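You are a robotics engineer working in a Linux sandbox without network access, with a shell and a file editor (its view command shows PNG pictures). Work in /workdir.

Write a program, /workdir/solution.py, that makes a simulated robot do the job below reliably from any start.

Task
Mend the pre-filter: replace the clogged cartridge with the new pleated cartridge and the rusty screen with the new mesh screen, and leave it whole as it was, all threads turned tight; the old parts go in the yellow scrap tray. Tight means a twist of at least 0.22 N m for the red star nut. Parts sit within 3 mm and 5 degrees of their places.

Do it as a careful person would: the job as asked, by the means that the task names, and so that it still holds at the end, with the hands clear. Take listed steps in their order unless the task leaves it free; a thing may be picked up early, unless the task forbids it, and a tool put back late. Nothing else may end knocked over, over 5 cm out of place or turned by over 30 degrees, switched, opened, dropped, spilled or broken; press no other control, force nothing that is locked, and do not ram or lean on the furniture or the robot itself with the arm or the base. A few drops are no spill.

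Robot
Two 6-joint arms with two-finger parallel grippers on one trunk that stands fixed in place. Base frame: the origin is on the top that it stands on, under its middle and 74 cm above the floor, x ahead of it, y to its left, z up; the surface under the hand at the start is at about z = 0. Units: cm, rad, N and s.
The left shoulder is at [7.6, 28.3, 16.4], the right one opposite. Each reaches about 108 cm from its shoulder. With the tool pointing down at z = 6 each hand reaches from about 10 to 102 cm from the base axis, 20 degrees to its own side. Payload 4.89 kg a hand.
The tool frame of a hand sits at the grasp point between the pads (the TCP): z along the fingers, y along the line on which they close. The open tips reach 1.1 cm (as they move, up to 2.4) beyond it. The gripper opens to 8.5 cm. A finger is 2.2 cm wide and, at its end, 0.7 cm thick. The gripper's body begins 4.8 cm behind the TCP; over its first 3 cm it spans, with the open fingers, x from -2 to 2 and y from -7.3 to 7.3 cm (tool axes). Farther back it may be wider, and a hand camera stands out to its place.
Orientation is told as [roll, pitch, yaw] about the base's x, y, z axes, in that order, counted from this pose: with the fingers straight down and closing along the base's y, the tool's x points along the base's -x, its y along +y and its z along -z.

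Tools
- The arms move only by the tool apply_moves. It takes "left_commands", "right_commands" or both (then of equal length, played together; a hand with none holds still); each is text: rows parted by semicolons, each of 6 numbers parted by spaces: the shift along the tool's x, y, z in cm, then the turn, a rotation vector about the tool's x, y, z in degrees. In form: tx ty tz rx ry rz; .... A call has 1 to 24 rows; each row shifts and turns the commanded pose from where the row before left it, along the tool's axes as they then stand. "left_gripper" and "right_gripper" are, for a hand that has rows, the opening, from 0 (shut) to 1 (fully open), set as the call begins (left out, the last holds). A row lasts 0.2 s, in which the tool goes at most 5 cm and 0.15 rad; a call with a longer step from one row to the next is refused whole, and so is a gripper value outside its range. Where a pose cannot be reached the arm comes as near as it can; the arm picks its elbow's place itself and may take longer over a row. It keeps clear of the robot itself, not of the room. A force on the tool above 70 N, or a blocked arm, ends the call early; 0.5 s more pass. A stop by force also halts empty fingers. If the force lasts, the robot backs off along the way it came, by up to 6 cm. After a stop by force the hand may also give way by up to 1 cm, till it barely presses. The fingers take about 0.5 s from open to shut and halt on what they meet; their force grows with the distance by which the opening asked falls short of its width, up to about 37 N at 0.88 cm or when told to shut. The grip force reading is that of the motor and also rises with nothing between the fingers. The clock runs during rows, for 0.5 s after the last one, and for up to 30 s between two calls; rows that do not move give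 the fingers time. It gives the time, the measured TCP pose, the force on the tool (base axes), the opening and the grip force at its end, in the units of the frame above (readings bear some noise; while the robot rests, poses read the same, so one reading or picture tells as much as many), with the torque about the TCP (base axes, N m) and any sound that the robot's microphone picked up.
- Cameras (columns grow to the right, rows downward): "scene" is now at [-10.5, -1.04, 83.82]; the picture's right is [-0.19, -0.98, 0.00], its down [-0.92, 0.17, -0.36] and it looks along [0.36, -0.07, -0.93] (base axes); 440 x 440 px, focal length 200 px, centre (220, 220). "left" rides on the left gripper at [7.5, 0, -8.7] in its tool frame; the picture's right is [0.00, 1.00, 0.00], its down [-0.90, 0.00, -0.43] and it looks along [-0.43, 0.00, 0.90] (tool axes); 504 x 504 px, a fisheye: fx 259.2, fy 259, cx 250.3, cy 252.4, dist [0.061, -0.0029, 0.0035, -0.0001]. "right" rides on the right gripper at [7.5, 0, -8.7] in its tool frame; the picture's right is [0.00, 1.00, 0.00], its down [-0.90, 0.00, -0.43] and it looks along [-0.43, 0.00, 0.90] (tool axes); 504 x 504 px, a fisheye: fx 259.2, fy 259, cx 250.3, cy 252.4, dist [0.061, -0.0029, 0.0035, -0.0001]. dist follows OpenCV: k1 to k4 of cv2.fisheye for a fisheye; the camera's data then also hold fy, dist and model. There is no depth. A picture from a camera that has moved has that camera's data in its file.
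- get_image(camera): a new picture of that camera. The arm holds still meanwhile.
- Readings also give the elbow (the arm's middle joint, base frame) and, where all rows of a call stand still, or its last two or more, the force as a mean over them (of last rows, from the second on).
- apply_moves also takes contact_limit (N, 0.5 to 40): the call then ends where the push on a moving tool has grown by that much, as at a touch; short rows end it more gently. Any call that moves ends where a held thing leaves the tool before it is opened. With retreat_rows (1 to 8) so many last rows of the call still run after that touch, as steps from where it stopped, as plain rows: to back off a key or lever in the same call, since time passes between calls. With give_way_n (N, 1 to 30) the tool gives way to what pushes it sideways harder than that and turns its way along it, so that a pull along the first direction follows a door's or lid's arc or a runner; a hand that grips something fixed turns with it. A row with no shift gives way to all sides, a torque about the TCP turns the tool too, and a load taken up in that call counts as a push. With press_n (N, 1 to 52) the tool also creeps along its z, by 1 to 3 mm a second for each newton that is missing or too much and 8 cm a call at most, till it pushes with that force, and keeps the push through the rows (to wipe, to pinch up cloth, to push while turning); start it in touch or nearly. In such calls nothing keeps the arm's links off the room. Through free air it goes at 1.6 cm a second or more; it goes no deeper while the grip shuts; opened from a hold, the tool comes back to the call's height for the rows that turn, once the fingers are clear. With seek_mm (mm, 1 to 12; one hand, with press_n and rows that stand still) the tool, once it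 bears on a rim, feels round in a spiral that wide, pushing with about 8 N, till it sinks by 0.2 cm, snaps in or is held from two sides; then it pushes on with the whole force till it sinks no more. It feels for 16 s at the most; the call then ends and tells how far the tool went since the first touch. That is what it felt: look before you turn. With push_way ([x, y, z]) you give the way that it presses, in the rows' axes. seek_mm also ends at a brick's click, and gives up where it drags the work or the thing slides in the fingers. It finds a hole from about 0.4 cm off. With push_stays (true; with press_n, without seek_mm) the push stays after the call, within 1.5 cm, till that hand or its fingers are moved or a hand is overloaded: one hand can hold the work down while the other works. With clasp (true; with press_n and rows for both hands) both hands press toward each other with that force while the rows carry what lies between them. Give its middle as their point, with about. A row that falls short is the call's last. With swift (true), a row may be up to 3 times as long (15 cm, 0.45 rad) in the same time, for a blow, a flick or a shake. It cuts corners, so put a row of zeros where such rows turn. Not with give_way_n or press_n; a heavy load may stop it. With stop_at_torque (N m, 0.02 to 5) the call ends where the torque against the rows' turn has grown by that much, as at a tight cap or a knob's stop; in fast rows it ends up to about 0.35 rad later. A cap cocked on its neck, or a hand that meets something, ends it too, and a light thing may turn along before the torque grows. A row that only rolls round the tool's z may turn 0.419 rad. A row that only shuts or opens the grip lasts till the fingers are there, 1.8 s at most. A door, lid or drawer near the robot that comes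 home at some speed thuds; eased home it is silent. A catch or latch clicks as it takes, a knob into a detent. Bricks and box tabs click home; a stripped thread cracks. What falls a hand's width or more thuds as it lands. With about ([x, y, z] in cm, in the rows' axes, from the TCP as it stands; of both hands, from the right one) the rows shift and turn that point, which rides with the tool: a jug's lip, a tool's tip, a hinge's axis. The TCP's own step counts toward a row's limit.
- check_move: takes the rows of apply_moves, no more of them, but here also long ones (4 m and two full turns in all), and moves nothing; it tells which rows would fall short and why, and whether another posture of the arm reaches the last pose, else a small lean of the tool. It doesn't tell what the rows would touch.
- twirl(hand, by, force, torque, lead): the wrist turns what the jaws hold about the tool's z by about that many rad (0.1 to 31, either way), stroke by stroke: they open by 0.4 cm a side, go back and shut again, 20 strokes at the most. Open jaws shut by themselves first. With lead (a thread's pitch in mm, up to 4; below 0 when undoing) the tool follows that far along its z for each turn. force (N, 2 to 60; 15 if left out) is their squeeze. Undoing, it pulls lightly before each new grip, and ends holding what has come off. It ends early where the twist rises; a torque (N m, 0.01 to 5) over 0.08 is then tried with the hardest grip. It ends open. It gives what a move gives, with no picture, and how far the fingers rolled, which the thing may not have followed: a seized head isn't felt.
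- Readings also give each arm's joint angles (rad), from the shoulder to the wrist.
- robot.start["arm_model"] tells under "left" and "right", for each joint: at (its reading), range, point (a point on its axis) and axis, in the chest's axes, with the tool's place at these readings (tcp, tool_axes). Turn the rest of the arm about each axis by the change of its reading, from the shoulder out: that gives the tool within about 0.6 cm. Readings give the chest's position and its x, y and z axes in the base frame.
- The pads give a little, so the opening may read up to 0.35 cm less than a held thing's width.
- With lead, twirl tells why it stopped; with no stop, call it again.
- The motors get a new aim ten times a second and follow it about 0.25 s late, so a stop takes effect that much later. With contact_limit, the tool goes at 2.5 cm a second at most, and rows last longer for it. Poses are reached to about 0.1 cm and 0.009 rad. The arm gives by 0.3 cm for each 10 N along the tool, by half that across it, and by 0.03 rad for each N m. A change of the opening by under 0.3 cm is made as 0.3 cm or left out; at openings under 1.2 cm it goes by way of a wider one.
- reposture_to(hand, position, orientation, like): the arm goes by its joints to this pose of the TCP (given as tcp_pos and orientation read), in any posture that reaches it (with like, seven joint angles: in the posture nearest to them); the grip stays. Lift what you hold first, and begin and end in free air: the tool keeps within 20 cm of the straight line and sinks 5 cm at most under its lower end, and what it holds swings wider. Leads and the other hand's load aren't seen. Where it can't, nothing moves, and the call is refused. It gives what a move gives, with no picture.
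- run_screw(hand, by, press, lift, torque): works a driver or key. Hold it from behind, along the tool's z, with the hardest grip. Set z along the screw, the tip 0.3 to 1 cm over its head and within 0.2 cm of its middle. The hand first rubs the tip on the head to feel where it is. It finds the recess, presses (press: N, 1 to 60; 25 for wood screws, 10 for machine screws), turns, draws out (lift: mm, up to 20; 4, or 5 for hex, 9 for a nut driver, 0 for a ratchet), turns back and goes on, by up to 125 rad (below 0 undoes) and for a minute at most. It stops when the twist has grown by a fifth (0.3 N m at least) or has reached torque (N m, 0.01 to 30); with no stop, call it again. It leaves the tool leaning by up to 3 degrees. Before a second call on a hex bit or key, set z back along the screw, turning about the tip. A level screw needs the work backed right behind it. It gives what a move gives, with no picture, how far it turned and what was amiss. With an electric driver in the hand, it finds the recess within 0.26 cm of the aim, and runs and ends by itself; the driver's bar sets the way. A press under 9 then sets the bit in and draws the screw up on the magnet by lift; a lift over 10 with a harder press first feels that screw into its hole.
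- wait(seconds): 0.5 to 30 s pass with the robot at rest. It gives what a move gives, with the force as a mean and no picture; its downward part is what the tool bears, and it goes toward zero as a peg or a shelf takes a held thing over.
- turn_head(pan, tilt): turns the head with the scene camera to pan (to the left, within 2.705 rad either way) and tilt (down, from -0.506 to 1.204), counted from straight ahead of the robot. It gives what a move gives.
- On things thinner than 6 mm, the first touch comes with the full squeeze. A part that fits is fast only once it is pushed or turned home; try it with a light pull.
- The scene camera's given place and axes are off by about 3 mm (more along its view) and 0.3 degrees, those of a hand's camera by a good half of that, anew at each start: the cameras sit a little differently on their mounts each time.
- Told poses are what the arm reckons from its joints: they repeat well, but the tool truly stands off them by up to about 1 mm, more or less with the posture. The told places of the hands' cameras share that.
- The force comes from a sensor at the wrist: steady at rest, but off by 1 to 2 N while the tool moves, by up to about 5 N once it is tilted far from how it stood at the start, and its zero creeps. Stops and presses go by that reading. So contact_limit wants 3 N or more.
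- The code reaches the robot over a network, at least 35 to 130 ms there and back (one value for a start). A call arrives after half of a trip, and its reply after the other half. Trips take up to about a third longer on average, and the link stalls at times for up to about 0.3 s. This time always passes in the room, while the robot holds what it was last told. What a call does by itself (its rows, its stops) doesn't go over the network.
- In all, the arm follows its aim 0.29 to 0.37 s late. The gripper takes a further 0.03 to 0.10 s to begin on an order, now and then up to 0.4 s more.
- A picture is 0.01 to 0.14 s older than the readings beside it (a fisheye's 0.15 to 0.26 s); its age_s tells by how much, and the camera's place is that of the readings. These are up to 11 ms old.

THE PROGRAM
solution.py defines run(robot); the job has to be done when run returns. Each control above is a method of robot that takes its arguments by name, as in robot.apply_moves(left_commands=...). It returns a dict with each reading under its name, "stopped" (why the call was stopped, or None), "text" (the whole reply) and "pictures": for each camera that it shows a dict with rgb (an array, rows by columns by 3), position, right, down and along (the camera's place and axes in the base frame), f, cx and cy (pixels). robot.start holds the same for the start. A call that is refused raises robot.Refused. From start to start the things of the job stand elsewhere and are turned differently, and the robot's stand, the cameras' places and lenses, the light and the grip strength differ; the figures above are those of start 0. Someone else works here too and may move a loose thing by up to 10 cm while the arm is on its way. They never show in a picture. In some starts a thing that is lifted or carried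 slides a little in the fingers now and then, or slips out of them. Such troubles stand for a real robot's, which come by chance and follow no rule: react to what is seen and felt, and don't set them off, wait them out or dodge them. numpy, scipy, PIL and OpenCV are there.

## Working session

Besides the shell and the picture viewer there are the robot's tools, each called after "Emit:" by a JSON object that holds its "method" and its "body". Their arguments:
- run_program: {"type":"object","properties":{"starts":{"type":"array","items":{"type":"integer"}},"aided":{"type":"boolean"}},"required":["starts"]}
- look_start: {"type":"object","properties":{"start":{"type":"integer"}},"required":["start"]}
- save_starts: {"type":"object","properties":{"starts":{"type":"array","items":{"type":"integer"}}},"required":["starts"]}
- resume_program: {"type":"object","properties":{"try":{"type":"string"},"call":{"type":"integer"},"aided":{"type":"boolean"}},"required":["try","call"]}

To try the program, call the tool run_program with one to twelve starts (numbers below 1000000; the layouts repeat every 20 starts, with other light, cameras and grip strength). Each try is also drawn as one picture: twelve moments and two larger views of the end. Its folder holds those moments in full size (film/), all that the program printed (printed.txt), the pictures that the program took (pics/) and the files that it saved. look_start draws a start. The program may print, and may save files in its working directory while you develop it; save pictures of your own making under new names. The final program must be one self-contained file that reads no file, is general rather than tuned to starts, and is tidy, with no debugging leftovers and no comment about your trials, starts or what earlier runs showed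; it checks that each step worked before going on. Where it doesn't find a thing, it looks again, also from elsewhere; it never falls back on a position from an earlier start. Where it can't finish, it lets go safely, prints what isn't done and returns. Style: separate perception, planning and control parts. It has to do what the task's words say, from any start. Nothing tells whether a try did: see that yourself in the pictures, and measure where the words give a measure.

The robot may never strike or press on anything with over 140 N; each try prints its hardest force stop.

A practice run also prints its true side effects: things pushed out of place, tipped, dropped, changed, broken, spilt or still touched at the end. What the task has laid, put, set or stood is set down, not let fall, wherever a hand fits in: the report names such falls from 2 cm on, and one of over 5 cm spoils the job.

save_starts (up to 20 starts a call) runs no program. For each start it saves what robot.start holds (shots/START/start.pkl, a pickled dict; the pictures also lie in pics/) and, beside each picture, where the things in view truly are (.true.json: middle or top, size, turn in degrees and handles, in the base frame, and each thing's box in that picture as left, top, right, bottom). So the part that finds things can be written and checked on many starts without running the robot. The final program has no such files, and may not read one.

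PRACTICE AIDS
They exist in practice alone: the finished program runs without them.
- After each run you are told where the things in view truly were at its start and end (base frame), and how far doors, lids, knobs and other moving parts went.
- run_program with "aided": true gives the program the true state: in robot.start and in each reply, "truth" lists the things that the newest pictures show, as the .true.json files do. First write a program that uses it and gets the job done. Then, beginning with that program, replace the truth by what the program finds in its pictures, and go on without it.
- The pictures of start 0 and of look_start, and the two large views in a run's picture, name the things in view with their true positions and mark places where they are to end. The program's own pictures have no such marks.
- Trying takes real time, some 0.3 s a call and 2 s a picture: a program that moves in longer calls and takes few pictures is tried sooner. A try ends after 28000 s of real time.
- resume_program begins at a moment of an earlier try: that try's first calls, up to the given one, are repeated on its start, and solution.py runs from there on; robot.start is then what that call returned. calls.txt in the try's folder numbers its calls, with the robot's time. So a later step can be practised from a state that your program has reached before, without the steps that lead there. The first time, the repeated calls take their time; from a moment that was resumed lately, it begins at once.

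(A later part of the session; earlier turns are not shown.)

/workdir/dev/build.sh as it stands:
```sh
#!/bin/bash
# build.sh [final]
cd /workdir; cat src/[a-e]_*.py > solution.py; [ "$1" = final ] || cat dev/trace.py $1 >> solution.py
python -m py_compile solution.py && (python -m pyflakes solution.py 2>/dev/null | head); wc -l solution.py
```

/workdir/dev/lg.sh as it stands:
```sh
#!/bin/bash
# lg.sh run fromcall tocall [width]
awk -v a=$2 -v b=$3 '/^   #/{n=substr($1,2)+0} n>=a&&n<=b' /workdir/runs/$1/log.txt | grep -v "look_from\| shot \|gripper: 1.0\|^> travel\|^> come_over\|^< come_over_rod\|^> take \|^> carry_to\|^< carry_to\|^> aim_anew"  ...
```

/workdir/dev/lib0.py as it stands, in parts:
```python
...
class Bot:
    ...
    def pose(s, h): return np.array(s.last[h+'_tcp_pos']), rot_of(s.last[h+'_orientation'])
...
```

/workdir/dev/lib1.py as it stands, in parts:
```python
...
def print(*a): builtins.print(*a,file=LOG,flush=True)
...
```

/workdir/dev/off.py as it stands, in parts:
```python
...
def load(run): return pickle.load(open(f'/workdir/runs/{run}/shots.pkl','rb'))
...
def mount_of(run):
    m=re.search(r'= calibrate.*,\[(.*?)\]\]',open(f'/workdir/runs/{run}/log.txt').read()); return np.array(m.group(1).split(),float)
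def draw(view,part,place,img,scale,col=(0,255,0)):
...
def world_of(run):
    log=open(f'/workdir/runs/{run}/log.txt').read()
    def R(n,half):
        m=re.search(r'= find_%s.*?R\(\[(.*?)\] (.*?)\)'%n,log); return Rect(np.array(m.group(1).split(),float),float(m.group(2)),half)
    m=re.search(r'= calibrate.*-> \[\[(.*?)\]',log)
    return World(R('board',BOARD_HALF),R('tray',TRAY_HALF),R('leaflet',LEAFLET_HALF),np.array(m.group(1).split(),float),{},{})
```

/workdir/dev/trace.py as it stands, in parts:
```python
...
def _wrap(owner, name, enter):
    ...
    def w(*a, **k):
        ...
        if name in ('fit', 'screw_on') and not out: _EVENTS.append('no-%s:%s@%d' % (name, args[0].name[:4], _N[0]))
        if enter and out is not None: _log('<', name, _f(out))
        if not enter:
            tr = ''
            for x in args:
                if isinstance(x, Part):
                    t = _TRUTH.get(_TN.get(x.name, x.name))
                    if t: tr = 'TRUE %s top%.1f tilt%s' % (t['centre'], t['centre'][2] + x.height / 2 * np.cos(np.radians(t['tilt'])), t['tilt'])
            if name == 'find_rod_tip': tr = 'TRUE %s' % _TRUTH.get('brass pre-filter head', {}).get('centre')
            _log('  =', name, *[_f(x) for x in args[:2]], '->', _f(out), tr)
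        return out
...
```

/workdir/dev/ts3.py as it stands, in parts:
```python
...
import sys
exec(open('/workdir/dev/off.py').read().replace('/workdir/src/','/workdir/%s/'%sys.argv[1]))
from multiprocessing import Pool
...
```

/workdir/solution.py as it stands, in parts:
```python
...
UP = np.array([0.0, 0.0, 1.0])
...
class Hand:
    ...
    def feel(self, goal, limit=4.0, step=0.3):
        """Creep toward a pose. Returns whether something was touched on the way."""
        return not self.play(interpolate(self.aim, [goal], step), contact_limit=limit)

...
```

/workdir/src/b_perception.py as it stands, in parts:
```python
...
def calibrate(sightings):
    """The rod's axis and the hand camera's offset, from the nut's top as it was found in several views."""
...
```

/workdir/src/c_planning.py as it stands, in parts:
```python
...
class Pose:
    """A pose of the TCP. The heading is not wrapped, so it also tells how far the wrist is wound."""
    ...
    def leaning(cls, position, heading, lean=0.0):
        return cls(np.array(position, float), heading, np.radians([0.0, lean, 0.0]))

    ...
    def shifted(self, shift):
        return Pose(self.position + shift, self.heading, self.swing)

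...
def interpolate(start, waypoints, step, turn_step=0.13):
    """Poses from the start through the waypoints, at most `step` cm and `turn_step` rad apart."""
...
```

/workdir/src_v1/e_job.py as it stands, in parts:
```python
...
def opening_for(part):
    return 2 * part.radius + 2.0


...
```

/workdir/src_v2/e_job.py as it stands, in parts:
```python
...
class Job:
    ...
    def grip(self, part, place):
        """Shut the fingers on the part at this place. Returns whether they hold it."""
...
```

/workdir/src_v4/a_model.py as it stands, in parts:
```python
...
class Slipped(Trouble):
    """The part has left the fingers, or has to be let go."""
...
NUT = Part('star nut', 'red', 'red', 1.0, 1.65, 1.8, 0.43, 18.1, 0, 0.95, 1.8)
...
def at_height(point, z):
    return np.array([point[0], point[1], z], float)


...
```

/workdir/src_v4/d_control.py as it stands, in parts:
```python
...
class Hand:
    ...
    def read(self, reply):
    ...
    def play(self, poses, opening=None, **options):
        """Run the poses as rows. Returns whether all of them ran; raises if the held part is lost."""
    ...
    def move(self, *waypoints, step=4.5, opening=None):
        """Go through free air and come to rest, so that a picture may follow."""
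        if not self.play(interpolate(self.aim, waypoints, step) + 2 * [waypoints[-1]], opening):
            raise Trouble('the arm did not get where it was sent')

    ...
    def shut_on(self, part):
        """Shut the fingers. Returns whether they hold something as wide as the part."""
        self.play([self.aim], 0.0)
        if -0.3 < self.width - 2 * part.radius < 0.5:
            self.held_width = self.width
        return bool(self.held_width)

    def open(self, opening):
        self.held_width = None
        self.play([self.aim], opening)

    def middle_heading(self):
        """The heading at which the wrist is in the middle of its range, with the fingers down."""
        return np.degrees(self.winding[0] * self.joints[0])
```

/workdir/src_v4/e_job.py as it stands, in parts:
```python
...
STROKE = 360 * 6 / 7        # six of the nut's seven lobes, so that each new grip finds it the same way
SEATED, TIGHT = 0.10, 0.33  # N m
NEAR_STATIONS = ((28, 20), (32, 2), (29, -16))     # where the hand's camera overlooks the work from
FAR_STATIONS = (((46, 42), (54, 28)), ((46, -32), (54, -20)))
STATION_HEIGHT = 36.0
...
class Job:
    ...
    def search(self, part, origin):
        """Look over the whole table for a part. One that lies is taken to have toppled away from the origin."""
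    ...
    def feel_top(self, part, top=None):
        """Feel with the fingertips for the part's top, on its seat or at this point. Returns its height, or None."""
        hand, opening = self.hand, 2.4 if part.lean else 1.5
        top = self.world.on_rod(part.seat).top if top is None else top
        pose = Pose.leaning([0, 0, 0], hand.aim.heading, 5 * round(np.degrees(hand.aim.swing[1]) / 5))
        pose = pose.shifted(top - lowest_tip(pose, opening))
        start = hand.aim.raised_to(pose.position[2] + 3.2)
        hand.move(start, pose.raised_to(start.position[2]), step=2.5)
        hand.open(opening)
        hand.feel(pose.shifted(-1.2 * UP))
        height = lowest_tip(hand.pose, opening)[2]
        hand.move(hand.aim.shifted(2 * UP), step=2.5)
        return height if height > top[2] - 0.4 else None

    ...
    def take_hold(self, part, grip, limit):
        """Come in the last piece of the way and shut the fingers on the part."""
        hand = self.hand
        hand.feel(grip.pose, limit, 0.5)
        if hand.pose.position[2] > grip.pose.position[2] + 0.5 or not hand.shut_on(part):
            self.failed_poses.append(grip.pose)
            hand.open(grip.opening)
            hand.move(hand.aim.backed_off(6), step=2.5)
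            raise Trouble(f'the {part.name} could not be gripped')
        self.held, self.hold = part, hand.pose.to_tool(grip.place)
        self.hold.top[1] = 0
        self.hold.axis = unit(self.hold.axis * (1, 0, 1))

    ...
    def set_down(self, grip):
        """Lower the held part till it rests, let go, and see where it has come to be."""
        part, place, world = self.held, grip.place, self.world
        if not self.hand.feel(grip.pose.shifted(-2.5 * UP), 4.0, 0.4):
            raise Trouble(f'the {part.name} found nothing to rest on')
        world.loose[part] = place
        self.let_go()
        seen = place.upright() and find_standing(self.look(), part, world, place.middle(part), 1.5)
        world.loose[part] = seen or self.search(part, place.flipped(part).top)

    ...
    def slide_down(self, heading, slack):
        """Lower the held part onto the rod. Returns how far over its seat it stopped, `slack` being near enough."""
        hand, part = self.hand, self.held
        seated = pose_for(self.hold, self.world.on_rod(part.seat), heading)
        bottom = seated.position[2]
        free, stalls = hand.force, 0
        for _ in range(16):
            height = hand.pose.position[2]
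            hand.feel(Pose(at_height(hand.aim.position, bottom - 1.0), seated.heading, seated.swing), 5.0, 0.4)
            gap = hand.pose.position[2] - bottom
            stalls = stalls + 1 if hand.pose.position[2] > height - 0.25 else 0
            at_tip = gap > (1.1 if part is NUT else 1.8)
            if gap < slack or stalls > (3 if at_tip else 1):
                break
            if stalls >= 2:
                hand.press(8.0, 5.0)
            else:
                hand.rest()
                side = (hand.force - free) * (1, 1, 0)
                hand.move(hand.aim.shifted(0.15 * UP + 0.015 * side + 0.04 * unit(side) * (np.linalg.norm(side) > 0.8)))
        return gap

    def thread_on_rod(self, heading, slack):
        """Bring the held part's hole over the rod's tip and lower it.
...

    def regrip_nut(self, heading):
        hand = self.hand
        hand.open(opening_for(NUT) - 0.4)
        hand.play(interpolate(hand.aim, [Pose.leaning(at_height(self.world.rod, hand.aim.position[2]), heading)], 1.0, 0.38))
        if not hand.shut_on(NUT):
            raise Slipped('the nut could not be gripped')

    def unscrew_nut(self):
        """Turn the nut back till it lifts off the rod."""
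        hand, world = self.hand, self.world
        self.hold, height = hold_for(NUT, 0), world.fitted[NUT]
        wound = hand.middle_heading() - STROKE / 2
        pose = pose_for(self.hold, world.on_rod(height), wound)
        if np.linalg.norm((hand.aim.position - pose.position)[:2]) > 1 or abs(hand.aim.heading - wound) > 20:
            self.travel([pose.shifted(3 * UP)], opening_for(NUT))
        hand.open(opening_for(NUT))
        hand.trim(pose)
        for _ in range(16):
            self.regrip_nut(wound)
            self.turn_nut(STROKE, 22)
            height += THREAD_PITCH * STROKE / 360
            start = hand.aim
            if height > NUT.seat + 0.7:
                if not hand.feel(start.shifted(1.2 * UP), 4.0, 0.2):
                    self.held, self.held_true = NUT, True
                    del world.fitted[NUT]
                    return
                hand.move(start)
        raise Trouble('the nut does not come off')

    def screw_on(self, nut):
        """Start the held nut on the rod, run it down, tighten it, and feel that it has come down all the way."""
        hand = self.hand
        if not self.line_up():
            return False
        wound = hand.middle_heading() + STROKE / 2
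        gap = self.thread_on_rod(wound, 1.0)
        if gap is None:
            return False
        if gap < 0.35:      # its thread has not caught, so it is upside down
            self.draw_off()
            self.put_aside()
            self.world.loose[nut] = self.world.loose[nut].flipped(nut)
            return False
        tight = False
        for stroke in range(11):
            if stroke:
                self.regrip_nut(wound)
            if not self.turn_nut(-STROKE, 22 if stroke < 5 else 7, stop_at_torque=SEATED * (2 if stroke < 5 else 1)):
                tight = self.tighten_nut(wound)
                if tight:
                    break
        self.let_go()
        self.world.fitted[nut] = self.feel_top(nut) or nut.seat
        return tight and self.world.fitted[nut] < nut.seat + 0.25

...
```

```bash
cd /workdir; cat > dev/hd.py <<'E'
import sys
exec(open('/workdir/dev/off.py').read())
for r in sorted(glob.glob('/workdir/runs/%s_*'%sys.argv[1])):
    run=r.split('/')[-1]; S=load(run); last=None; out=[]
    for i,s in enumerate(S):
        t=next((t for t in s['truth'] or [] if t['name']=='brass pre-filter head'),None)
        if t:
            c=(t['centre'][0],t['centre'][1])
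            if c!=last: out.append('%d[%s]%s'%(i,s['tag'].split('/')[0][-4:]+'/'+s['tag'].split('/')[-1][:8],c)); last=c
    m=re.search(r'= calibrate.*-> \[\[(.*?)\]',open(r+'/log.txt').read())
    print(run[-3:],'cal',m.group(1),' '.join(out).replace(', ',','))
E
python dev/hd.py 020; python - <<'E'
import pickle
S=pickle.load(open('/workdir/runs/020_start109/shots.pkl','rb'))
print([t for t in S[5]['truth'] if 'brass' in t['name']])
E
```

```text
101 cal 16.96  5.53 0[/](17.0,5.5)
102 cal 17.01  0.49 0[/](17.0,0.5)
103 cal 16.97  0.47 0[/](17.0,0.5)
104 cal 16.98  0.53 0[/](17.0,0.5) 6[star/set_down](17.0,0.6)
105 cal 16.99 -4.48 0[/](17.0,-4.5) 6[star/set_down](17.0,-4.4)
106 cal 17.04  0.48 0[/](17.0,0.5) 28[coll/aim_anew](17.1,0.4)
107 cal 16.98  5.53 0[/](17.0,5.5)
108 cal 16.96  0.53 0[/](17.0,0.5)
109 cal 17.04  0.5  0[/](17.0,0.5) 29[star/aim_anew](17.1,0.5)
110 cal 16.98  0.49 0[/](17.0,0.5)
111 cal 17.    5.46 0[/](17.0,5.5)
112 cal 16.98  0.52 0[/](17.0,0.5)
[{'name': 'brass pre-filter head', 'centre': [17.0, 0.5, 9.2], 'size': [13.0, 9.0, 17.1], 'yaw': -90.0, 'tilt': 0, 'foot_top_z': [0.6, 17.7]}]
```

```bash
cd /workdir; grep -n "screw_on" runs/020_start109/log.txt | head -2; dev/lg.sh 020_start109 272 321 150 | grep -v "^[<>]" | cut -c1-150
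```

```text
469:> screw_on star nut
541:< screw_on True
   #272 t480  p[17.2,0.4,20.34] F[0.2,0.0,-0.2] w3.44  
   #273 t481 {lim: 5.0} p[17.15,0.4,19.87] F[-3.1,0.4,-0.9] w3.44 STOP3 force on the tool changed
   #274 t485 {stop_at_torque: 0.2} p[17.24,0.44,20.13] F[-3.5,-0.1,2.9] w3.44  
   #275 t487 {gripper: 0.6} p[17.24,0.45,20.13] F[-0.2,0.3,0.1] w5.12  
   #276 t491  p[17.33,0.46,19.95] F[-0.8,0.2,0.0] w5.12  
   #277 t492 {gripper: 0.0} p[17.21,0.45,19.94] F[-4.4,-0.2,0.6] w3.52  
   #278 t496 {stop_at_torque: 0.2} p[17.21,0.46,19.81] F[-4.4,-1.3,0.5] w3.52  
   #279 t498 {gripper: 0.6} p[17.19,0.45,19.8] F[-0.7,0.2,0.7] w5.08  
   #280 t502  p[17.27,0.46,19.78] F[0.0,-0.3,-0.6] w5.08  
   #281 t504 {gripper: 0.0} p[17.19,0.45,19.81] F[-4.0,-0.4,0.2] w3.56  
   #282 t508 {stop_at_torque: 0.2} p[17.25,0.43,19.71] F[-4.6,-1.2,-0.4] w3.56  
   #283 t510 {gripper: 0.6} p[17.24,0.43,19.7] F[-0.5,0.2,-0.1] w5.16  
   #284 t514  p[17.3,0.44,19.67] F[-0.4,0.0,0.1] w5.16  
   #285 t516 {gripper: 0.0} p[17.24,0.43,19.69] F[-3.0,-0.4,0.2] w3.60  
   #286 t520 {stop_at_torque: 0.2} p[17.27,0.46,19.56] F[-0.9,0.5,3.3] w3.60  
   #287 t521 {gripper: 0.6} p[17.28,0.46,19.52] F[-0.4,0.4,0.4] w5.08  
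   #288 t524  p[17.27,0.46,19.5] F[0.1,0.2,0.0] w5.08  
   #289 t527 {gripper: 0.0} p[17.26,0.45,19.52] F[-3.1,0.0,0.2] w3.56  
   #290 t531 {stop_at_torque: 0.2} p[17.29,0.48,19.39] F[-0.2,-0.3,-0.2] w3.56  
   #291 t532 {gripper: 0.6} p[17.29,0.48,19.39] F[-0.6,0.3,-0.4] w5.16  
   #292 t536  p[17.31,0.48,19.36] F[-0.1,0.0,0.1] w5.16  
   #293 t538 {gripper: 0.0} p[17.26,0.46,19.37] F[-0.2,0.4,0.2] w3.48  
   #294 t547 {stop_at_torque: 0.1} p[17.24,0.5,19.33] F[1.1,0.5,0.1] w3.48  
   #295 t557 {stop_at_torque: 0.1} p[17.25,0.47,19.29] F[-0.7,0.1,-2.9] w3.44  
   #296 t559 {gripper: 0.6} p[17.25,0.47,19.38] F[-0.3,0.7,0.1] w5.12  
   #297 t563  p[17.27,0.47,19.35] F[-0.3,0.3,0.7] w5.12  
   #298 t564 {gripper: 0.0} p[17.24,0.46,19.36] F[-0.3,0.7,0.6] w3.32  
   #299 t574 {stop_at_torque: 0.1} p[17.26,0.5,19.31] F[0.8,0.5,-2.7] w3.32  
   #300 t580 {stop_at_torque: 0.1} p[17.26,0.46,19.25] F[-0.7,-1.1,-2.9] w3.32  
   #301 t582 {gripper: 0.6} p[17.27,0.46,19.34] F[-0.4,-0.1,0.3] w5.12  
   #302 t586  p[17.27,0.46,19.36] F[0.2,0.3,0.0] w5.12  
   #303 t587 {gripper: 0.0} p[17.26,0.46,19.38] F[0.3,0.0,0.3] w3.44  
   #304 t596 {stop_at_torque: 0.1} p[17.26,0.47,19.32] F[1.0,0.4,1.0] w3.44  
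   #305 t602 {stop_at_torque: 0.1} p[17.24,0.47,19.28] F[-0.9,0.8,0.3] w3.44 STOP21 torque grew by the amount asked; the commanded pose is now the me 
   #306 t603 {gripper: 0.6} p[17.24,0.47,19.27] F[0.3,0.3,0.4] w5.12  
   #307 t605  p[17.17,0.45,19.24] F[0.0,0.0,0.6] w5.12  
   #308 t607 {gripper: 0.0} p[17.24,0.43,19.27] F[0.5,0.5,0.4] w3.48  
   #309 t608 wait{seconds: 0.5} p[17.24,0.43,19.27] F[0.7,0.2,0.7] w3.48  
   #310 t609  p[17.24,0.43,19.27] F[0.4,0.1,0.2] w3.44  
   #311 t610  p[17.24,0.43,19.27] F[0.0,-0.3,0.0] w3.36  
   #312 t612  p[17.24,0.43,19.27] F[-0.3,-0.3,-1.4] w3.36  
   #313 t613  p[17.23,0.43,19.27] F[-0.5,0.0,0.0] w3.36  
   #314 t614 {gripper: 0.58} p[17.23,0.43,19.27] F[-0.1,0.4,0.1] w4.96  
   #315 t616  p[17.22,0.47,23.72] F[0.0,0.0,0.0] w4.96  
   #316 t617  p[17.22,0.46,23.72] F[0.3,-0.2,-0.2] w4.96  
   #317 t619 {gripper: 0.18} p[17.22,0.46,23.72] F[-0.3,0.1,0.2] w1.56  
   #318 t622 {lim: 4.0} p[17.22,0.45,20.52] F[0.2,-0.1,1.0] w1.56 STOP14 force on the tool changed
   #319 t624  p[17.2,0.49,22.53] F[0.0,0.3,-0.7] w1.56  
   #320 t625 {gripper: 0.36} p[17.19,0.49,22.52] F[0.1,-0.5,-0.8] w3.04  
   #321 t626  p[17.22,0.47,30.04] F[-0.4,0.0,0.2] w3.04  
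```

```bash
cd /workdir; for d in runs/020_*; do echo -n "${d: -3} "; grep "= find_rod_tip" $d/log.txt | sed -E 's/.*-> \[ *([^]]*)\] TRUE \[([^,]*), ([^,]*),.*/(\1|\2 \3)/; s/  */ /g' | tr '\n' ' '; echo; done; python - <<'E'
import re,glob,numpy as np
for r in sorted(glob.glob('/workdir/runs/020_*')):
    L=open(r+'/log.txt').read(); out=[]
    for key in ('> unscrew_nut','> screw_on'):
        seg=L[L.index(key):]; seg=seg[:seg.index('> park') if 'uns' in key else len(seg)]
        F=[np.array(m.split(','),float) for m in re.findall(r'\{gripper: 0.0\} p\[.*?\] F\[(.*?)\]',seg)]
        out.append(' '.join('%.1f'%np.hypot(*f[:2]) for f in F))
    print(r[-3:],' | '.join(out))
E
```

```text
101 (16.9 5.51|17.0 5.5) (16.89 5.51|17.0 5.5) (16.85 5.51|17.0 5.5) (16.93 5.5 |17.0 5.5) (16.93 5.5 |17.0 5.5) 
102 (17.01 0.49|17.0 0.5) (17.01 0.48|17.0 0.5) (17.05 0.47|17.0 0.5) (17.08 0.46|17.0 0.5) (17.11 0.46|17.0 0.5) 
103 (17.01 0.46|17.0 0.5) (17. 0.48|17.0 0.5) (16.99 0.45|17.0 0.5) (17.06 0.5 |17.0 0.5) (17.04 0.44|17.0 0.5) 
104 (16.97 0.61|17.0 0.6) (16.96 0.62|17.0 0.6) (16.91 0.62|17.0 0.6) (16.95 0.6 |17.0 0.6) (16.95 0.56|17.0 0.6) 
105 (16.99 -4.41|17.0 -4.4) (17.01 -4.4 |17.0 -4.4) (16.99 -4.43|17.0 -4.4) (17.03 -4.44|17.0 -4.4) (17.07 -4.44|17.0 -4.4) 
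106 (17.08 0.37|17.0 0.5) (17.06 0.38|17.0 0.5) (17.04 0.41|17.0 0.5) (17.13 0.35|17.1 0.4) (17.15 0.35|17.1 0.4) 
107 (16.99 5.46|17.0 5.5) (16.97 5.47|17.0 5.5) (16.94 5.48|17.0 5.5) (16.99 5.47|17.0 5.5) (16.99 5.47|17.0 5.5) 
108 (16.98 0.48|17.0 0.5) (16.99 0.48|17.0 0.5) (16.97 0.51|17.0 0.5) (17.02 0.51|17.0 0.5) (17.03 0.5 |17.0 0.5) 
109 (17.06 0.5 |17.0 0.5) (17.07 0.5 |17.0 0.5) (17.11 0.47|17.0 0.5) (17.17 0.48|17.0 0.5) (17.19 0.46|17.1 0.5) 
110 (16.95 0.47|17.0 0.5) (16.96 0.52|17.0 0.5) (16.92 0.53|17.0 0.5) (16.95 0.53|17.0 0.5) (16.95 0.5 |17.0 0.5) 
111 (17.03 5.42|17.0 5.5) (17.03 5.45|17.0 5.5) (16.98 5.41|17.0 5.5) (17.01 5.4 |17.0 5.5) (17.06 5.42|17.0 5.5) 
112 (17.03 0.45|17.0 0.5) (17.03 0.46|17.0 0.5) (16.96 0.51|17.0 0.5) (16.98 0.48|17.0 0.5) (16.96 0.47|17.0 0.5) 
101 0.3 0.3 0.7 0.4 0.3 0.1 0.4 3.2 | 2.2 3.7 0.5 0.7 0.5 0.6 0.4
102 0.5 0.7 0.1 0.6 0.4 0.1 1.0 0.2 | 1.4 0.9 0.7 1.4 0.6 0.6 3.5
103 0.2 0.3 0.4 0.0 0.1 0.6 0.3 | 1.2 1.0 0.6 0.9 0.8 0.4 0.6
104 0.6 0.5 0.4 0.6 0.4 0.8 0.5 0.6 | 1.1 0.9 0.9 1.7 1.7 1.6 1.2
105 2.8 3.6 0.2 0.4 0.5 0.4 0.6 0.7 | 2.8 0.6 0.3 0.4 0.8 0.4 0.4
106 0.1 0.2 0.4 0.2 0.4 0.5 0.1 0.2 | 4.2 3.4 3.5 0.4 0.5 0.3 0.6
107 3.7 0.6 0.6 0.3 0.6 0.6 0.4 0.3 | 0.2 0.1 0.3 0.3 0.1 0.0 0.4
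108 0.4 0.5 0.1 0.5 0.3 0.7 0.6 0.9 | 1.1 0.4 1.0 0.5 1.3 0.9 0.8
109 0.5 0.6 0.2 0.5 0.8 0.8 0.6 0.6 | 4.4 4.0 3.0 3.1 0.4 0.8 0.3 0.7
110 0.7 0.2 0.8 0.9 1.2 0.6 1.6 | 3.9 0.9 0.6 1.1 0.4 1.1 1.1
111 0.4 0.7 0.5 0.4 0.3 0.2 0.3 0.9 | 0.4 0.4 0.7 0.4 0.8 0.9 1.0 0.5
112 0.9 2.1 0.5 0.9 0.6 0.3 0.1 0.3 | 0.3 2.6 0.6 0.1 0.3 0.5 0.2
```

```bash
cd /workdir; python - <<'E'
p='/workdir/src/e_job.py'; s=open(p).read()
old='''    def regrip_nut(self, heading):
        hand = self.hand
        hand.open(opening_for(NUT) - 0.4)
        hand.play(interpolate(hand.aim, [Pose.leaning(at_height(self.world.rod, hand.aim.position[2]), heading)], 1.0, 0.38))
        if not hand.shut_on(NUT):
            raise Slipped('the nut could not be gripped')
'''
new='''    def yield_to_rod(self, free):
        """Give way to a side force over the reading in free air; kept up, it would drag the filter along."""
        side = (self.hand.force - free) * (1, 1, 0)
        if np.linalg.norm(side) > 2:
            self.world.rod = self.world.rod + GIVE * side[:2]
            self.hand.move(self.hand.aim.shifted(GIVE * side))

    def regrip_nut(self, heading):
        hand = self.hand
        hand.open(opening_for(NUT) - 0.4)
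        hand.play(interpolate(hand.aim, [Pose.leaning(at_height(self.world.rod, hand.aim.position[2]), heading)], 1.0, 0.38))
        free = hand.force
        if not hand.shut_on(NUT):
            raise Slipped('the nut could not be gripped')
        self.yield_to_rod(free)
'''
assert old in s; s=s.replace(old,new)
s=s.replace('''SEATED, TIGHT = 0.10, 0.33  # N m
''','''SEATED, TIGHT = 0.10, 0.33  # N m
GIVE = 0.025                # cm by which the arm and the rod bend for each N across the tool
''')
old='''        wound = hand.middle_heading() + STROKE / 2
        gap = self.thread_on_rod(wound, 1.0)
'''
new='''        wound, free = hand.middle_heading() + STROKE / 2, hand.force
        gap = self.thread_on_rod(wound, 1.0)
'''
assert old in s; s=s.replace(old,new)
old='''        tight = False
        for stroke in range(11):'''
new='''        self.yield_to_rod(free)
        tight = False
        for stroke in range(11):'''
assert old in s; s=s.replace(old,new)
open(p,'w').write(s)
E
dev/build.sh
```

```text
1583 solution.py
```

Emit:
{"method": "run_program", "body": {"starts": [106,109,113,114,115,116], "aided": true}}

```text
start 106: the program ran to its end; ended at 586 s after 329 calls; force stops 1, the hardest at 70 N; side effects: none; picture: runs/021_start106/film.png
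truly, at the start (base frame, cm): pleated cartridge middle [9.9, 19.4, 3.4], turned -105.0 degrees; mesh screen middle [28.0, 21.6, 2.7], turned 124.0 degrees; clear sight dome middle [17.0, 0.5, 9.9], turned -90.0 degrees; red star nut middle [17.0, 0.5, 17.2], turned -90.0 degrees; clogged cartridge middle [17.0, 0.5, 7.4], turned -90.0 degrees; rusty screen middle [17.0, 0.5, 12.4], turned -90.0 degrees; scrap tray top [17.0, -19.0, 1.0], turned -90.0 degrees; pre-filter leaflet middle [49.2, 6.8, 13.3], turned -97.0 degrees
truly, at the end (base frame, cm): mesh screen middle [17.2, 0.4, 12.4], turned 111.0 degrees; clear sight dome middle [17.1, 0.4, 9.9], turned -89.0 degrees; black sealing collar middle [17.1, 0.4, 15.8], turned -89.0 degrees; red star nut middle [17.1, 0.4, 17.2], turned -154.0 degrees; clogged cartridge middle [20.0, -20.0, 3.8], turned -111.0 degrees; rusty screen middle [14.1, -18.2, 3.3], turned -94.0 degrees; scrap tray top [17.0, -19.0, 1.0], turned -90.0 degrees; brass pre-filter head middle [17.1, 0.4, 9.2], turned -90.0 degrees; blue service board middle [17.0, 0.5, 0.3], turned -90.0 degrees; yellow scrap tray middle [17.0, -19.0, 2.1], turned -90.0 degrees; pre-filter leaflet middle [49.2, 6.8, 13.3], turned -97.0 degrees
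R
t 586 real 1315 shots 36

start 109: the program ran to its end; ended at 593 s after 314 calls; force stops 0; side effects: none; picture: runs/021_start109/film.png
truly, at the start (base frame, cm): pleated cartridge middle [9.8, 10.8, 3.4], turned 172.0 degrees; mesh screen middle [16.6, 22.5, 2.9], turned 18.0 degrees; clear sight dome middle [17.0, 0.5, 9.9], turned -90.0 degrees; black sealing collar middle [17.0, 0.5, 15.8], turned -90.0 degrees; red star nut middle [17.0, 0.5, 17.2], turned -90.0 degrees; clogged cartridge middle [17.0, 0.5, 7.4], turned -90.0 degrees; rusty screen middle [17.0, 0.5, 12.4], turned -90.0 degrees; scrap tray top [17.0, -19.0, 1.0], turned -90.0 degrees; pre-filter leaflet middle [48.6, 7.7, 13.3], turned -88.0 degrees
truly, at the end (base frame, cm): mesh screen middle [17.0, 0.5, 12.4], turned 18.0 degrees; clear sight dome middle [17.1, 0.5, 9.9], turned -91.0 degrees; black sealing collar middle [17.1, 0.5, 15.8], turned -89.0 degrees; red star nut middle [17.1, 0.5, 17.2], turned -148.0 degrees; clogged cartridge middle [20.1, -19.9, 3.8], turned -111.0 degrees; rusty screen middle [14.0, -18.0, 3.3], turned -90.0 degrees; scrap tray top [17.0, -19.0, 1.0], turned -90.0 degrees; brass pre-filter head middle [17.1, 0.5, 9.2], turned -90.0 degrees; blue service board middle [17.0, 0.5, 0.3], turned -90.0 degrees; yellow scrap tray middle [17.0, -19.0, 2.1], turned -90.0 degrees; pre-filter leaflet middle [48.6, 7.7, 13.3], turned -88.0 degrees

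t 593 real 1336 shots 33

start 113: the program ran to its end; ended at 590 s after 315 calls; force stops 0; side effects: none; picture: runs/021_start113/film.png
truly, at the start (base frame, cm): pleated cartridge middle [26.4, 24.8, 3.4], turned 149.0 degrees; mesh screen middle [11.6, 16.7, 2.9], turned 83.0 degrees; clear sight dome middle [17.0, 0.5, 9.9], turned -90.0 degrees; black sealing collar middle [17.0, 0.5, 15.8], turned -90.0 degrees; red star nut middle [17.0, 0.5, 17.2], turned -90.0 degrees; clogged cartridge middle [17.0, 0.5, 7.4], turned -90.0 degrees; rusty screen middle [17.0, 0.5, 12.4], turned -90.0 degrees; scrap tray top [17.0, -19.0, 1.0], turned -90.0 degrees; pre-filter leaflet middle [49.9, 10.2, 13.3], turned -73.0 degrees
truly, at the end (base frame, cm): mesh screen middle [17.0, 0.4, 12.4], turned 83.0 degrees; clear sight dome middle [17.1, 0.4, 9.9], turned -88.0 degrees; black sealing collar middle [17.1, 0.4, 15.8], turned -88.0 degrees; red star nut middle [17.1, 0.4, 17.2], turned -96.0 degrees; clogged cartridge middle [19.7, -20.0, 3.8], turned -111.0 degrees; rusty screen middle [13.6, -18.0, 3.3], turned -91.0 degrees; scrap tray top [17.0, -19.0, 1.0], turned -90.0 degrees; brass pre-filter head middle [17.1, 0.4, 9.2], turned -90.0 degrees; blue service board middle [17.0, 0.5, 0.3], turned -90.0 degrees; yellow scrap tray middle [17.0, -19.0, 2.1], turned -90.0 degrees; pre-filter leaflet middle [49.9, 10.2, 13.3], turned -73.0 degrees

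t 590 real 1321 shots 33

start 114: the program ran to its end; ended at 604 s after 341 calls; force stops 0; side effects: none; picture: runs/021_start114/film.png
truly, at the start (base frame, cm): pleated cartridge middle [27.8, 22.1, 3.2], turned 158.0 degrees; mesh screen middle [13.9, 21.4, 2.9], turned -175.0 degrees; clear sight dome middle [17.0, 0.5, 9.9], turned -90.0 degrees; black sealing collar middle [17.0, 0.5, 15.8], turned -90.0 degrees; red star nut middle [17.0, 0.5, 17.2], turned -90.0 degrees; clogged cartridge middle [17.0, 0.5, 7.4], turned -90.0 degrees; rusty screen middle [17.0, 0.5, 12.4], turned -90.0 degrees; scrap tray top [17.0, -19.0, 1.0], turned -90.0 degrees; pre-filter leaflet middle [48.6, 2.2, 13.3], turned -89.0 degrees
truly, at the end (base frame, cm): mesh screen middle [17.0, 0.4, 12.4], turned -176.0 degrees; clear sight dome middle [16.9, 0.5, 9.9], turned -86.0 degrees; black sealing collar middle [17.0, 0.5, 15.8], turned -87.0 degrees; red star nut middle [17.0, 0.5, 17.2], turned -151.0 degrees; clogged cartridge middle [20.2, -17.7, 3.8], turned -90.0 degrees; rusty screen middle [13.9, -19.7, 3.3], turned -94.0 degrees; scrap tray top [17.0, -19.0, 1.0], turned -90.0 degrees; brass pre-filter head middle [17.0, 0.5, 9.2], turned -90.0 degrees; blue service board middle [17.0, 0.5, 0.3], turned -90.0 degrees; yellow scrap tray middle [17.0, -19.0, 2.1], turned -90.0 degrees; pre-filter leaflet middle [48.6, 2.2, 13.3], turned -89.0 degrees
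R
t 604 real 1355 shots 38

start 115: the program ran to its end; ended at 627 s after 347 calls; force stops 0; side effects: none; picture: runs/021_start115/film.png
truly, at the start (base frame, cm): pleated cartridge middle [9.9, 14.2, 3.4], turned -150.0 degrees; mesh screen middle [28.9, 20.5, 2.6], turned 92.0 degrees; clear sight dome middle [17.0, 0.5, 9.9], turned -90.0 degrees; black sealing collar middle [17.0, 0.5, 15.8], turned -90.0 degrees; red star nut middle [17.0, 0.5, 17.2], turned -90.0 degrees; clogged cartridge middle [17.0, 0.5, 7.4], turned -90.0 degrees; rusty screen middle [17.0, 0.5, 12.4], turned -90.0 degrees; scrap tray top [17.0, -19.0, 1.0], turned -90.0 degrees; pre-filter leaflet middle [49.2, 7.2, 13.3], turned -97.0 degrees
truly, at the end (base frame, cm): mesh screen middle [16.9, 0.5, 12.4], turned 93.0 degrees; clear sight dome middle [17.1, 0.6, 9.9], turned -95.0 degrees; black sealing collar middle [17.0, 0.5, 15.8], turned -89.0 degrees; red star nut middle [17.0, 0.6, 17.2], turned -153.0 degrees; clogged cartridge middle [20.0, -19.6, 3.8], turned -111.0 degrees; rusty screen middle [14.4, -17.8, 3.3], turned -92.0 degrees; scrap tray top [17.1, -19.0, 1.0], turned -90.0 degrees; brass pre-filter head middle [17.0, 0.6, 9.2], turned -90.0 degrees; blue service board middle [17.0, 0.5, 0.3], turned -90.0 degrees; yellow scrap tray middle [17.1, -19.0, 2.1], turned -90.0 degrees; pre-filter leaflet middle [49.2, 7.2, 13.3], turned -97.0 degrees
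!aim_an@136 (19,14)0/0 e0.1 R
t 627 real 1370 shots 42

start 116: the program ran to its end; ended at 580 s after 321 calls; force stops 0; side effects: none; picture: runs/021_start116/film.png
truly, at the start (base frame, cm): pleated cartridge middle [8.8, 10.4, 3.4], turned -110.0 degrees; mesh screen middle [26.7, 16.4, 2.9], turned -14.0 degrees; clear sight dome middle [17.0, -4.5, 9.9], turned -90.0 degrees; black sealing collar middle [17.0, -4.5, 15.8], turned -90.0 degrees; red star nut middle [17.0, -4.5, 17.2], turned -90.0 degrees; clogged cartridge middle [17.0, -4.5, 7.4], turned -90.0 degrees; rusty screen middle [17.0, -4.5, 12.4], turned -90.0 degrees; scrap tray top [17.0, -24.0, 1.0], turned -90.0 degrees; pre-filter leaflet middle [48.6, -4.3, 13.3], turned -87.0 degrees
truly, at the end (base frame, cm): mesh screen middle [17.1, -4.7, 12.4], turned -13.0 degrees; clear sight dome middle [17.2, -4.6, 9.9], turned -91.0 degrees; black sealing collar middle [17.1, -4.6, 15.8], turned -91.0 degrees; red star nut middle [17.1, -4.7, 17.2], turned -140.0 degrees; clogged cartridge middle [20.4, -22.8, 3.8], turned -91.0 degrees; rusty screen middle [14.5, -24.9, 3.3], turned -80.0 degrees; scrap tray top [17.0, -24.0, 1.0], turned -90.0 degrees; brass pre-filter head middle [17.1, -4.7, 9.2], turned -90.0 degrees; blue service board middle [17.0, -4.6, 0.3], turned -90.0 degrees; yellow scrap tray middle [17.0, -24.0, 2.1], turned -90.0 degrees; pre-filter leaflet middle [48.6, -4.3, 13.3], turned -87.0 degrees
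R
t 580 real 1280 shots 36
```

```bash
cd /workdir; grep -n "STOP" runs/021_start106/log.txt | cut -c1-200; python dev/hd.py 021
```

```text
70:   #47 t103 appl{contact_limit: 4.0} p[17.05,0.41,19.94] F[-0.1,0.2,-0.5] Tz-0.02 w3.33 STOP in row 2 (left hand): the force on the tool changed by as much as was asked; the commanded p 
87:   #58 t128 appl{contact_limit: 4.0} p[31.08,-11.02,2.69] F[0.1,-0.3,1.0] Tz0.00 w3.33 STOP in row 16 (left hand): the force on the tool changed by as much as was asked; the commanded  
120:   #75 t154 appl{contact_limit: 4.0} p[32.1,-18.88,2.62] F[-0.3,-0.1,1.0] Tz0.00 w2.42 STOP in row 16 (left hand): the force on the tool changed by as much as was asked; the commanded  
152:   #91 t184 appl{contact_limit: 4.0} p[32.05,-2.08,9.51] F[0.1,0.0,0.9] Tz0.00 w5.53 STOP in row 16 (left hand): the force on the tool changed by as much as was asked; the commanded  
187:   #109 t212 appl{contact_limit: 4.0} p[14.28,-18.26,6.17] F[2.4,-3.4,-0.4] Tz-0.14 w3.88 STOP in row 12 (left hand): the force on the tool changed by as much as was asked; the commanded  
222:   #127 t243 appl{contact_limit: 4.0} p[20.12,-20.04,5.1] F[2.8,-2.7,-0.6] Tz0.03 w4.27 STOP in row 16 (left hand): the force on the tool changed by as much as was asked; the commanded  
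270:   #152 t283 appl{contact_limit: 5.0} p[17.32,0.31,8.7] F[1.9,-2.7,-0.9] Tz-0.08 w4.30 STOP in row 15 (left hand): the force on the tool changed by as much as was asked; the commanded  
279:   #157 t291 appl{contact_limit: 4.0} p[17.76,0.1,12.62] F[1.8,-3.0,-0.3] Tz-0.14 w2.42 STOP in row 13 (left hand): the force on the tool changed by as much as was asked; the commanded  
312:   #172 t314 appl{contact_limit: 4.0} p[21.27,13.98,3.69] F[1.6,-3.1,-0.8] Tz-0.22 w3.88 STOP in row 16 (left hand): the force on the tool changed by as much as was asked; the commanded  
355:   #194 t345 appl{contact_limit: 5.0} p[17.3,0.33,13.35] F[1.6,-2.9,-0.3] Tz-0.13 w3.88 STOP in row 24 (left hand): the force on the tool changed by as much as was asked; the commanded  
364:   #199 t354 appl{contact_limit: 4.0} p[17.78,0.14,17.11] F[1.8,-2.7,-0.5] Tz-0.11 w2.42 STOP in row 13 (left hand): the force on the tool changed by as much as was asked; the commanded  
409:   #222 t388 appl{contact_limit: 5.0} p[17.09,0.6,16.95] F[-1.9,-1.1,0.5] Tz0.00 w5.53 STOP in row 8 (left hand): the force on the tool changed by as much as was asked; the commanded p 
412:   #225 t391 appl{contact_limit: 5.0} p[17.05,0.58,16.95] F[0.1,0.6,-0.6] Tz-0.01 w5.53 STOP in row 3 (left hand): the force on the tool changed by as much as was asked; the commanded p 
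415:   #228 t395 appl{contact_limit: 5.0} p[17.0,0.54,16.81] F[-1.4,-0.2,-1.7] Tz-0.02 w5.53 STOP in row 3 (left hand): the force on the tool changed by as much as was asked; the commanded p 
418:   #231 t400 appl{contact_limit: 5.0} p[16.98,0.5,14.25] F[-0.5,0.4,1.5] Tz0.00 w5.53 STOP in row 10 (left hand): the force on the tool changed by as much as was asked; the commanded  
427:   #236 t409 appl{contact_limit: 4.0} p[17.14,0.41,17.7] F[0.1,0.7,1.3] Tz-0.01 w1.44 STOP in row 14 (left hand): the force on the tool changed by as much as was asked; the commanded  
469:   #256 t436 appl{contact_limit: 5.0} p[17.09,0.43,18.06] F[-0.3,0.3,0.6] Tz-0.01 w2.42 STOP in row 12 (left hand): the force on the tool changed by as much as was asked; the commanded  
478:   #261 t444 appl{contact_limit: 4.0} p[17.06,0.4,18.7] F[-0.2,0.6,2.4] Tz-0.03 w1.50 STOP in row 14 (left hand): the force on the tool passed its limit at 70 N (the readings are from 
520:   #281 t472 appl{contact_limit: 5.0} p[17.09,0.48,20.18] F[-0.6,1.8,1.0] Tz-0.01 w3.33 STOP in row 6 (left hand): the force on the tool changed by as much as was asked; the commanded p 
523:   #284 t476 appl{contact_limit: 5.0} p[17.06,0.48,20.16] F[-0.5,1.3,0.4] Tz-0.02 w3.33 STOP in row 3 (left hand): the force on the tool changed by as much as was asked; the commanded p 
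526:   #287 t479 appl{contact_limit: 5.0} p[17.05,0.54,19.75] F[0.2,0.9,1.2] Tz-0.01 w3.33 STOP in row 4 (left hand): the force on the tool changed by as much as was asked; the commanded p 
562:   #314 t564 appl{stop_at_torque: 0.1} p[17.1,0.41,18.93] F[-0.3,1.3,-0.2] Tz-0.15 w3.53 STOP in row 21 (left hand): the torque grew by the amount asked; the commanded pose is now the me 
579:   #326 t582 appl{contact_limit: 4.0} p[17.09,0.4,20.52] F[0.2,0.4,1.2] Tz-0.01 w1.47 STOP in row 14 (left hand): the force on the tool changed by as much as was asked; the commanded  
106 cal 17.03  0.48 0[/](17.0,0.5) 6[star/set_down](17.1,0.4) 7[coll/set_down](17.0,0.4) 8[dome/set_down](17.1,0.4) 12[clog/set_down](17.0,0.4) 17[mesh/aim_anew](17.1,0.4) 28[coll/aim_anew](17.1,0.5)
109 cal 17.05  0.51 0[/](17.0,0.5)
113 cal 17.02  0.53 0[/](17.0,0.5)
114 cal 16.95  0.55 0[/](17.0,0.5)
115 cal 17.01  0.57 0[/](17.0,0.5)
116 cal 16.96 -4.56 0[/](17.0,-4.5) 6[star/set_down](17.1,-4.5)
```

```bash
cd /workdir; sed -n 468,482p runs/021_start106/log.txt | cut -c1-220; grep -n "^26[01]" runs/021_start106/calls.txt | cut -c1-900; ls runs/021_start106; grep -l "passed its limit" runs/*/log.txt; grep -h "passed its limit" runs/*/log.txt | cut -c1-170
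```

```text
> slide_down -20.00 0.35
   #256 t436 appl{contact_limit: 5.0} p[17.09,0.43,18.06] F[-0.3,0.3,0.6] Tz-0.01 w2.42 STOP in row 12 (left hand): the force on the tool changed by as much as was asked; the commanded  
< slide_down 0.13
< thread_on_rod 0.13
> let_go
   #257 t437 appl{gripper: 0.47} p[17.09,0.43,18.06] F[-0.4,0.4,0.3] Tz-0.01 w3.99  
   #258 t438 appl p[17.04,0.43,22.03] F[0.2,0.6,-0.3] Tz-0.02 w3.99  
> feel_top collar
   #259 t440 appl p[17.05,0.43,22.03] F[-0.2,0.5,-0.7] Tz-0.02 w3.99  
   #260 t441 appl{gripper: 0.18} p[17.05,0.43,22.03] F[0.1,0.6,-0.6] Tz-0.02 w1.50  
   #261 t444 appl{contact_limit: 4.0} p[17.06,0.4,18.7] F[-0.2,0.6,2.4] Tz-0.03 w1.50 STOP in row 14 (left hand): the force on the tool passed its limit at 70 N (the readings are from 
   #262 t446 appl p[17.07,0.45,20.74] F[0.2,0.1,-0.4] Tz-0.02 w1.50  
< feel_top 16.25
< fit True
> transfer star nut _
260:260 440.9 s apply_moves
261:261 444.3 s apply_moves
calls.txt
film
film.png
log.txt
pics
printed.txt
shots.pkl
solution.py
runs/007_start11/log.txt
runs/015_start80/log.txt
runs/015_start82/log.txt
runs/015_start83/log.txt
runs/021_start106/log.txt
l t198.9 move err [-0.02  0.37  2.01] p [12.0, 24.17, 5.94] o [0.068, 0.707, -0.641] F [0.4, 0.0, -0.1] T [-0.09, 0.03, 0.02] w 6.44 0.0 q7 -0.026 STOP stopped in row 4 (
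   #215 t352 appl{gripper: 0.9} p[65.65,39.99,32.33] F[0.0,0.5,0.7] Tz0.07 w7.65 STOP in row 7 (left hand): the force on the tool passed its limit at 70 N (the readings a
   #248 t392 appl{gripper: 0.9} p[68.35,57.15,26.96] F[-0.7,-1.7,-0.5] Tz-0.08 w7.65 STOP in row 11 (left hand): the force on the tool passed its limit at 70 N (the readi
   #282 t433 appl{gripper: 0.9} p[68.42,57.09,27.09] F[-0.9,0.0,0.6] Tz-0.03 w7.65 STOP in row 11 (left hand): the force on the tool passed its limit at 70 N (the reading
   #310 t473 appl{gripper: 0.9} p[65.54,40.1,32.22] F[-0.1,0.6,0.6] Tz0.07 w7.65 STOP in row 6 (left hand): the force on the tool passed its limit at 70 N (the readings a
   #345 t513 appl{gripper: 0.9} p[68.5,57.12,26.79] F[-2.1,-1.2,-0.3] Tz-0.09 w7.65 STOP in row 10 (left hand): the force on the tool passed its limit at 70 N (the readin
   #282 t478 appl{gripper: 0.9} p[68.48,57.31,27.22] F[-2.6,-1.5,-0.4] Tz-0.14 w7.64 STOP in row 11 (left hand): the force on the tool passed its limit at 70 N (the readi
   #123 t220 appl{gripper: 0.0} p[30.04,-0.13,3.39] F[-1.4,0.7,3.5] Tz0.01 w0.00 STOP in row 1 (left hand): the force on the tool passed its limit at 70 N (the readings a
   #261 t444 appl{contact_limit: 4.0} p[17.06,0.4,18.7] F[-0.2,0.6,2.4] Tz-0.03 w1.50 STOP in row 14 (left hand): the force on the tool passed its limit at 70 N (the read
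```

```bash
cd /workdir; python - <<'E'
p='/workdir/src/e_job.py'; s=open(p).read()
for a,b in (("hand.feel(pose.shifted(-1.2 * UP))","hand.feel(pose.shifted(-1.2 * UP), step=0.15)"),
            ("hand.feel(grip.pose, limit, 0.5)","hand.feel(grip.pose, limit)"),
            ("self.hand.feel(grip.pose.shifted(-2.5 * UP), 4.0, 0.4)","self.hand.feel(grip.pose.shifted(-2.5 * UP))"),
            ("seated.heading, seated.swing), 5.0, 0.4)","seated.heading, seated.swing), 5.0)"),
            ("hand.feel(start.shifted(1.2 * UP), 4.0, 0.2)","hand.feel(start.shifted(1.2 * UP), step=0.2)")):
    assert s.count(a)==1,a; s=s.replace(a,b)
open(p,'w').write(s)
E
grep -n "\.feel(" src/*.py; dev/build.sh final; awk 'length>130' solution.py | wc -l; awk 'length>120' solution.py | wc -l; grep -n "open(\|pickle\|truth\|print(" solution.py | grep -v "hand.open\|def open"; rm -rf src_v5; cp -r src src_v5
```

```text
src/e_job.py:139:        hand.feel(pose.shifted(-1.2 * UP), step=0.15)
src/e_job.py:177:        hand.feel(grip.pose, limit)
src/e_job.py:209:        if hand.feel(start.shifted(UP * max(ROD_TOP + 2.0 - foot, 0.1)), 15.0, 0.5):
src/e_job.py:210:            hand.feel(start, 15.0, 0.5)
src/e_job.py:256:        if not self.hand.feel(grip.pose.shifted(-2.5 * UP)):
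src/e_job.py:351:            hand.feel(Pose(at_height(hand.aim.position, bottom - 1.0), seated.heading, seated.swing), 5.0)
src/e_job.py:442:                if not hand.feel(start.shifted(1.2 * UP), step=0.2):
1493 solution.py
2
18
1479:            print(f'Could not put the part down: {trouble}.')
1491:            print(f'Stopped: {trouble}. Not done: {"; ".join(name for name, _ in steps[done:])}.')
```

```bash
cd /workdir; awk 'length>120 {print FILENAME":"FNR": "$0}' src/*.py
```

```text
src/b_perception.py:4:                       *(unit(level_direction(np.arange(0, 360, step)) + rise * UP) for rise, step in ((2.0, 60), (0.7, 30)))])
src/b_perception.py:81:     """Gains that undo a camera's colour cast, from an overview in which the table's wood is the one large warm thing."""
src/b_perception.py:114:     side_pixels = (dot(level, outward) - part.radius) * part.height * view.picture['f'] / (length(eye - top) + part.height / 2) ** 2
src/b_perception.py:150:     """The evidence of the best view for each of the places; the others only add to it, as the part may be hidden there."""
src/b_perception.py:152:     scores = np.sort([np.concatenate([evidence(view, part, batch, blur) for batch in batches]) for view in views], axis=0)
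src/b_perception.py:183:     """Fit a resting part's place to the views: (place, score). One that is not upright may turn, and if propped, tilt."""
src/b_perception.py:209:         alike = (length(places.middle(part) - guess.middle(part)) < part.radius) & (np.abs(dot(places.axis, guess.axis)) > 0.95)
src/b_perception.py:229:     return first(find_standing(View(view.picture, view.mount), part, world, at_height(view.eye, 0), 34) for view in views)
src/b_perception.py:255:         return Place(expected.top - values[:, :1] * UP + values[:, 1:] * ahead, np.tile(expected.axis, (len(values), 1)))
src/b_perception.py:259:     guess = guesses[np.argmax(evidence(view, part, placed(guesses), 1.5) - 0.005 * np.sum((guesses / doubts) ** 2, axis=1))]
src/b_perception.py:325:     return find_rectangle(views, ('blue', 'yellow'), BOARD_HALF, level_face(BOARD_HALF, BOARD_TOP), WORK_AREA, range(-90, 90, 6))
src/c_planning.py:278:         """The least gap along the poses, or the first below zero. `load` holds a held part's spheres in the tool's axes."""
src/e_job.py:230:         grips = (grip for grip in self.planner.grips(part, world.loose[part]) if not any(map(grip.pose.is_like, self.failed_poses)))
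src/e_job.py:250:         """Bring the held part over the first of the places that can be reached. Returns the grip that it is to end in."""
src/e_job.py:251:         return self.come_over((grip for place in places for grip in self.planner.approaches(self.held, self.hold, place)), 5.5)
src/e_job.py:289:         """Take a part from wherever it is and deliver it; if it is badly held, slips out or is hindered, begin again."""
src/e_job.py:372:         hand.move(pose_for(self.hold, self.world.on_rod(ROD_TOP + 3.0 + part.height), hand.aim.heading), over.shifted(2.5 * UP))
src/e_job.py:420:         hand.play(interpolate(hand.aim, [Pose.leaning(at_height(self.world.rod, hand.aim.position[2]), heading)], 1.0, 0.38))
```

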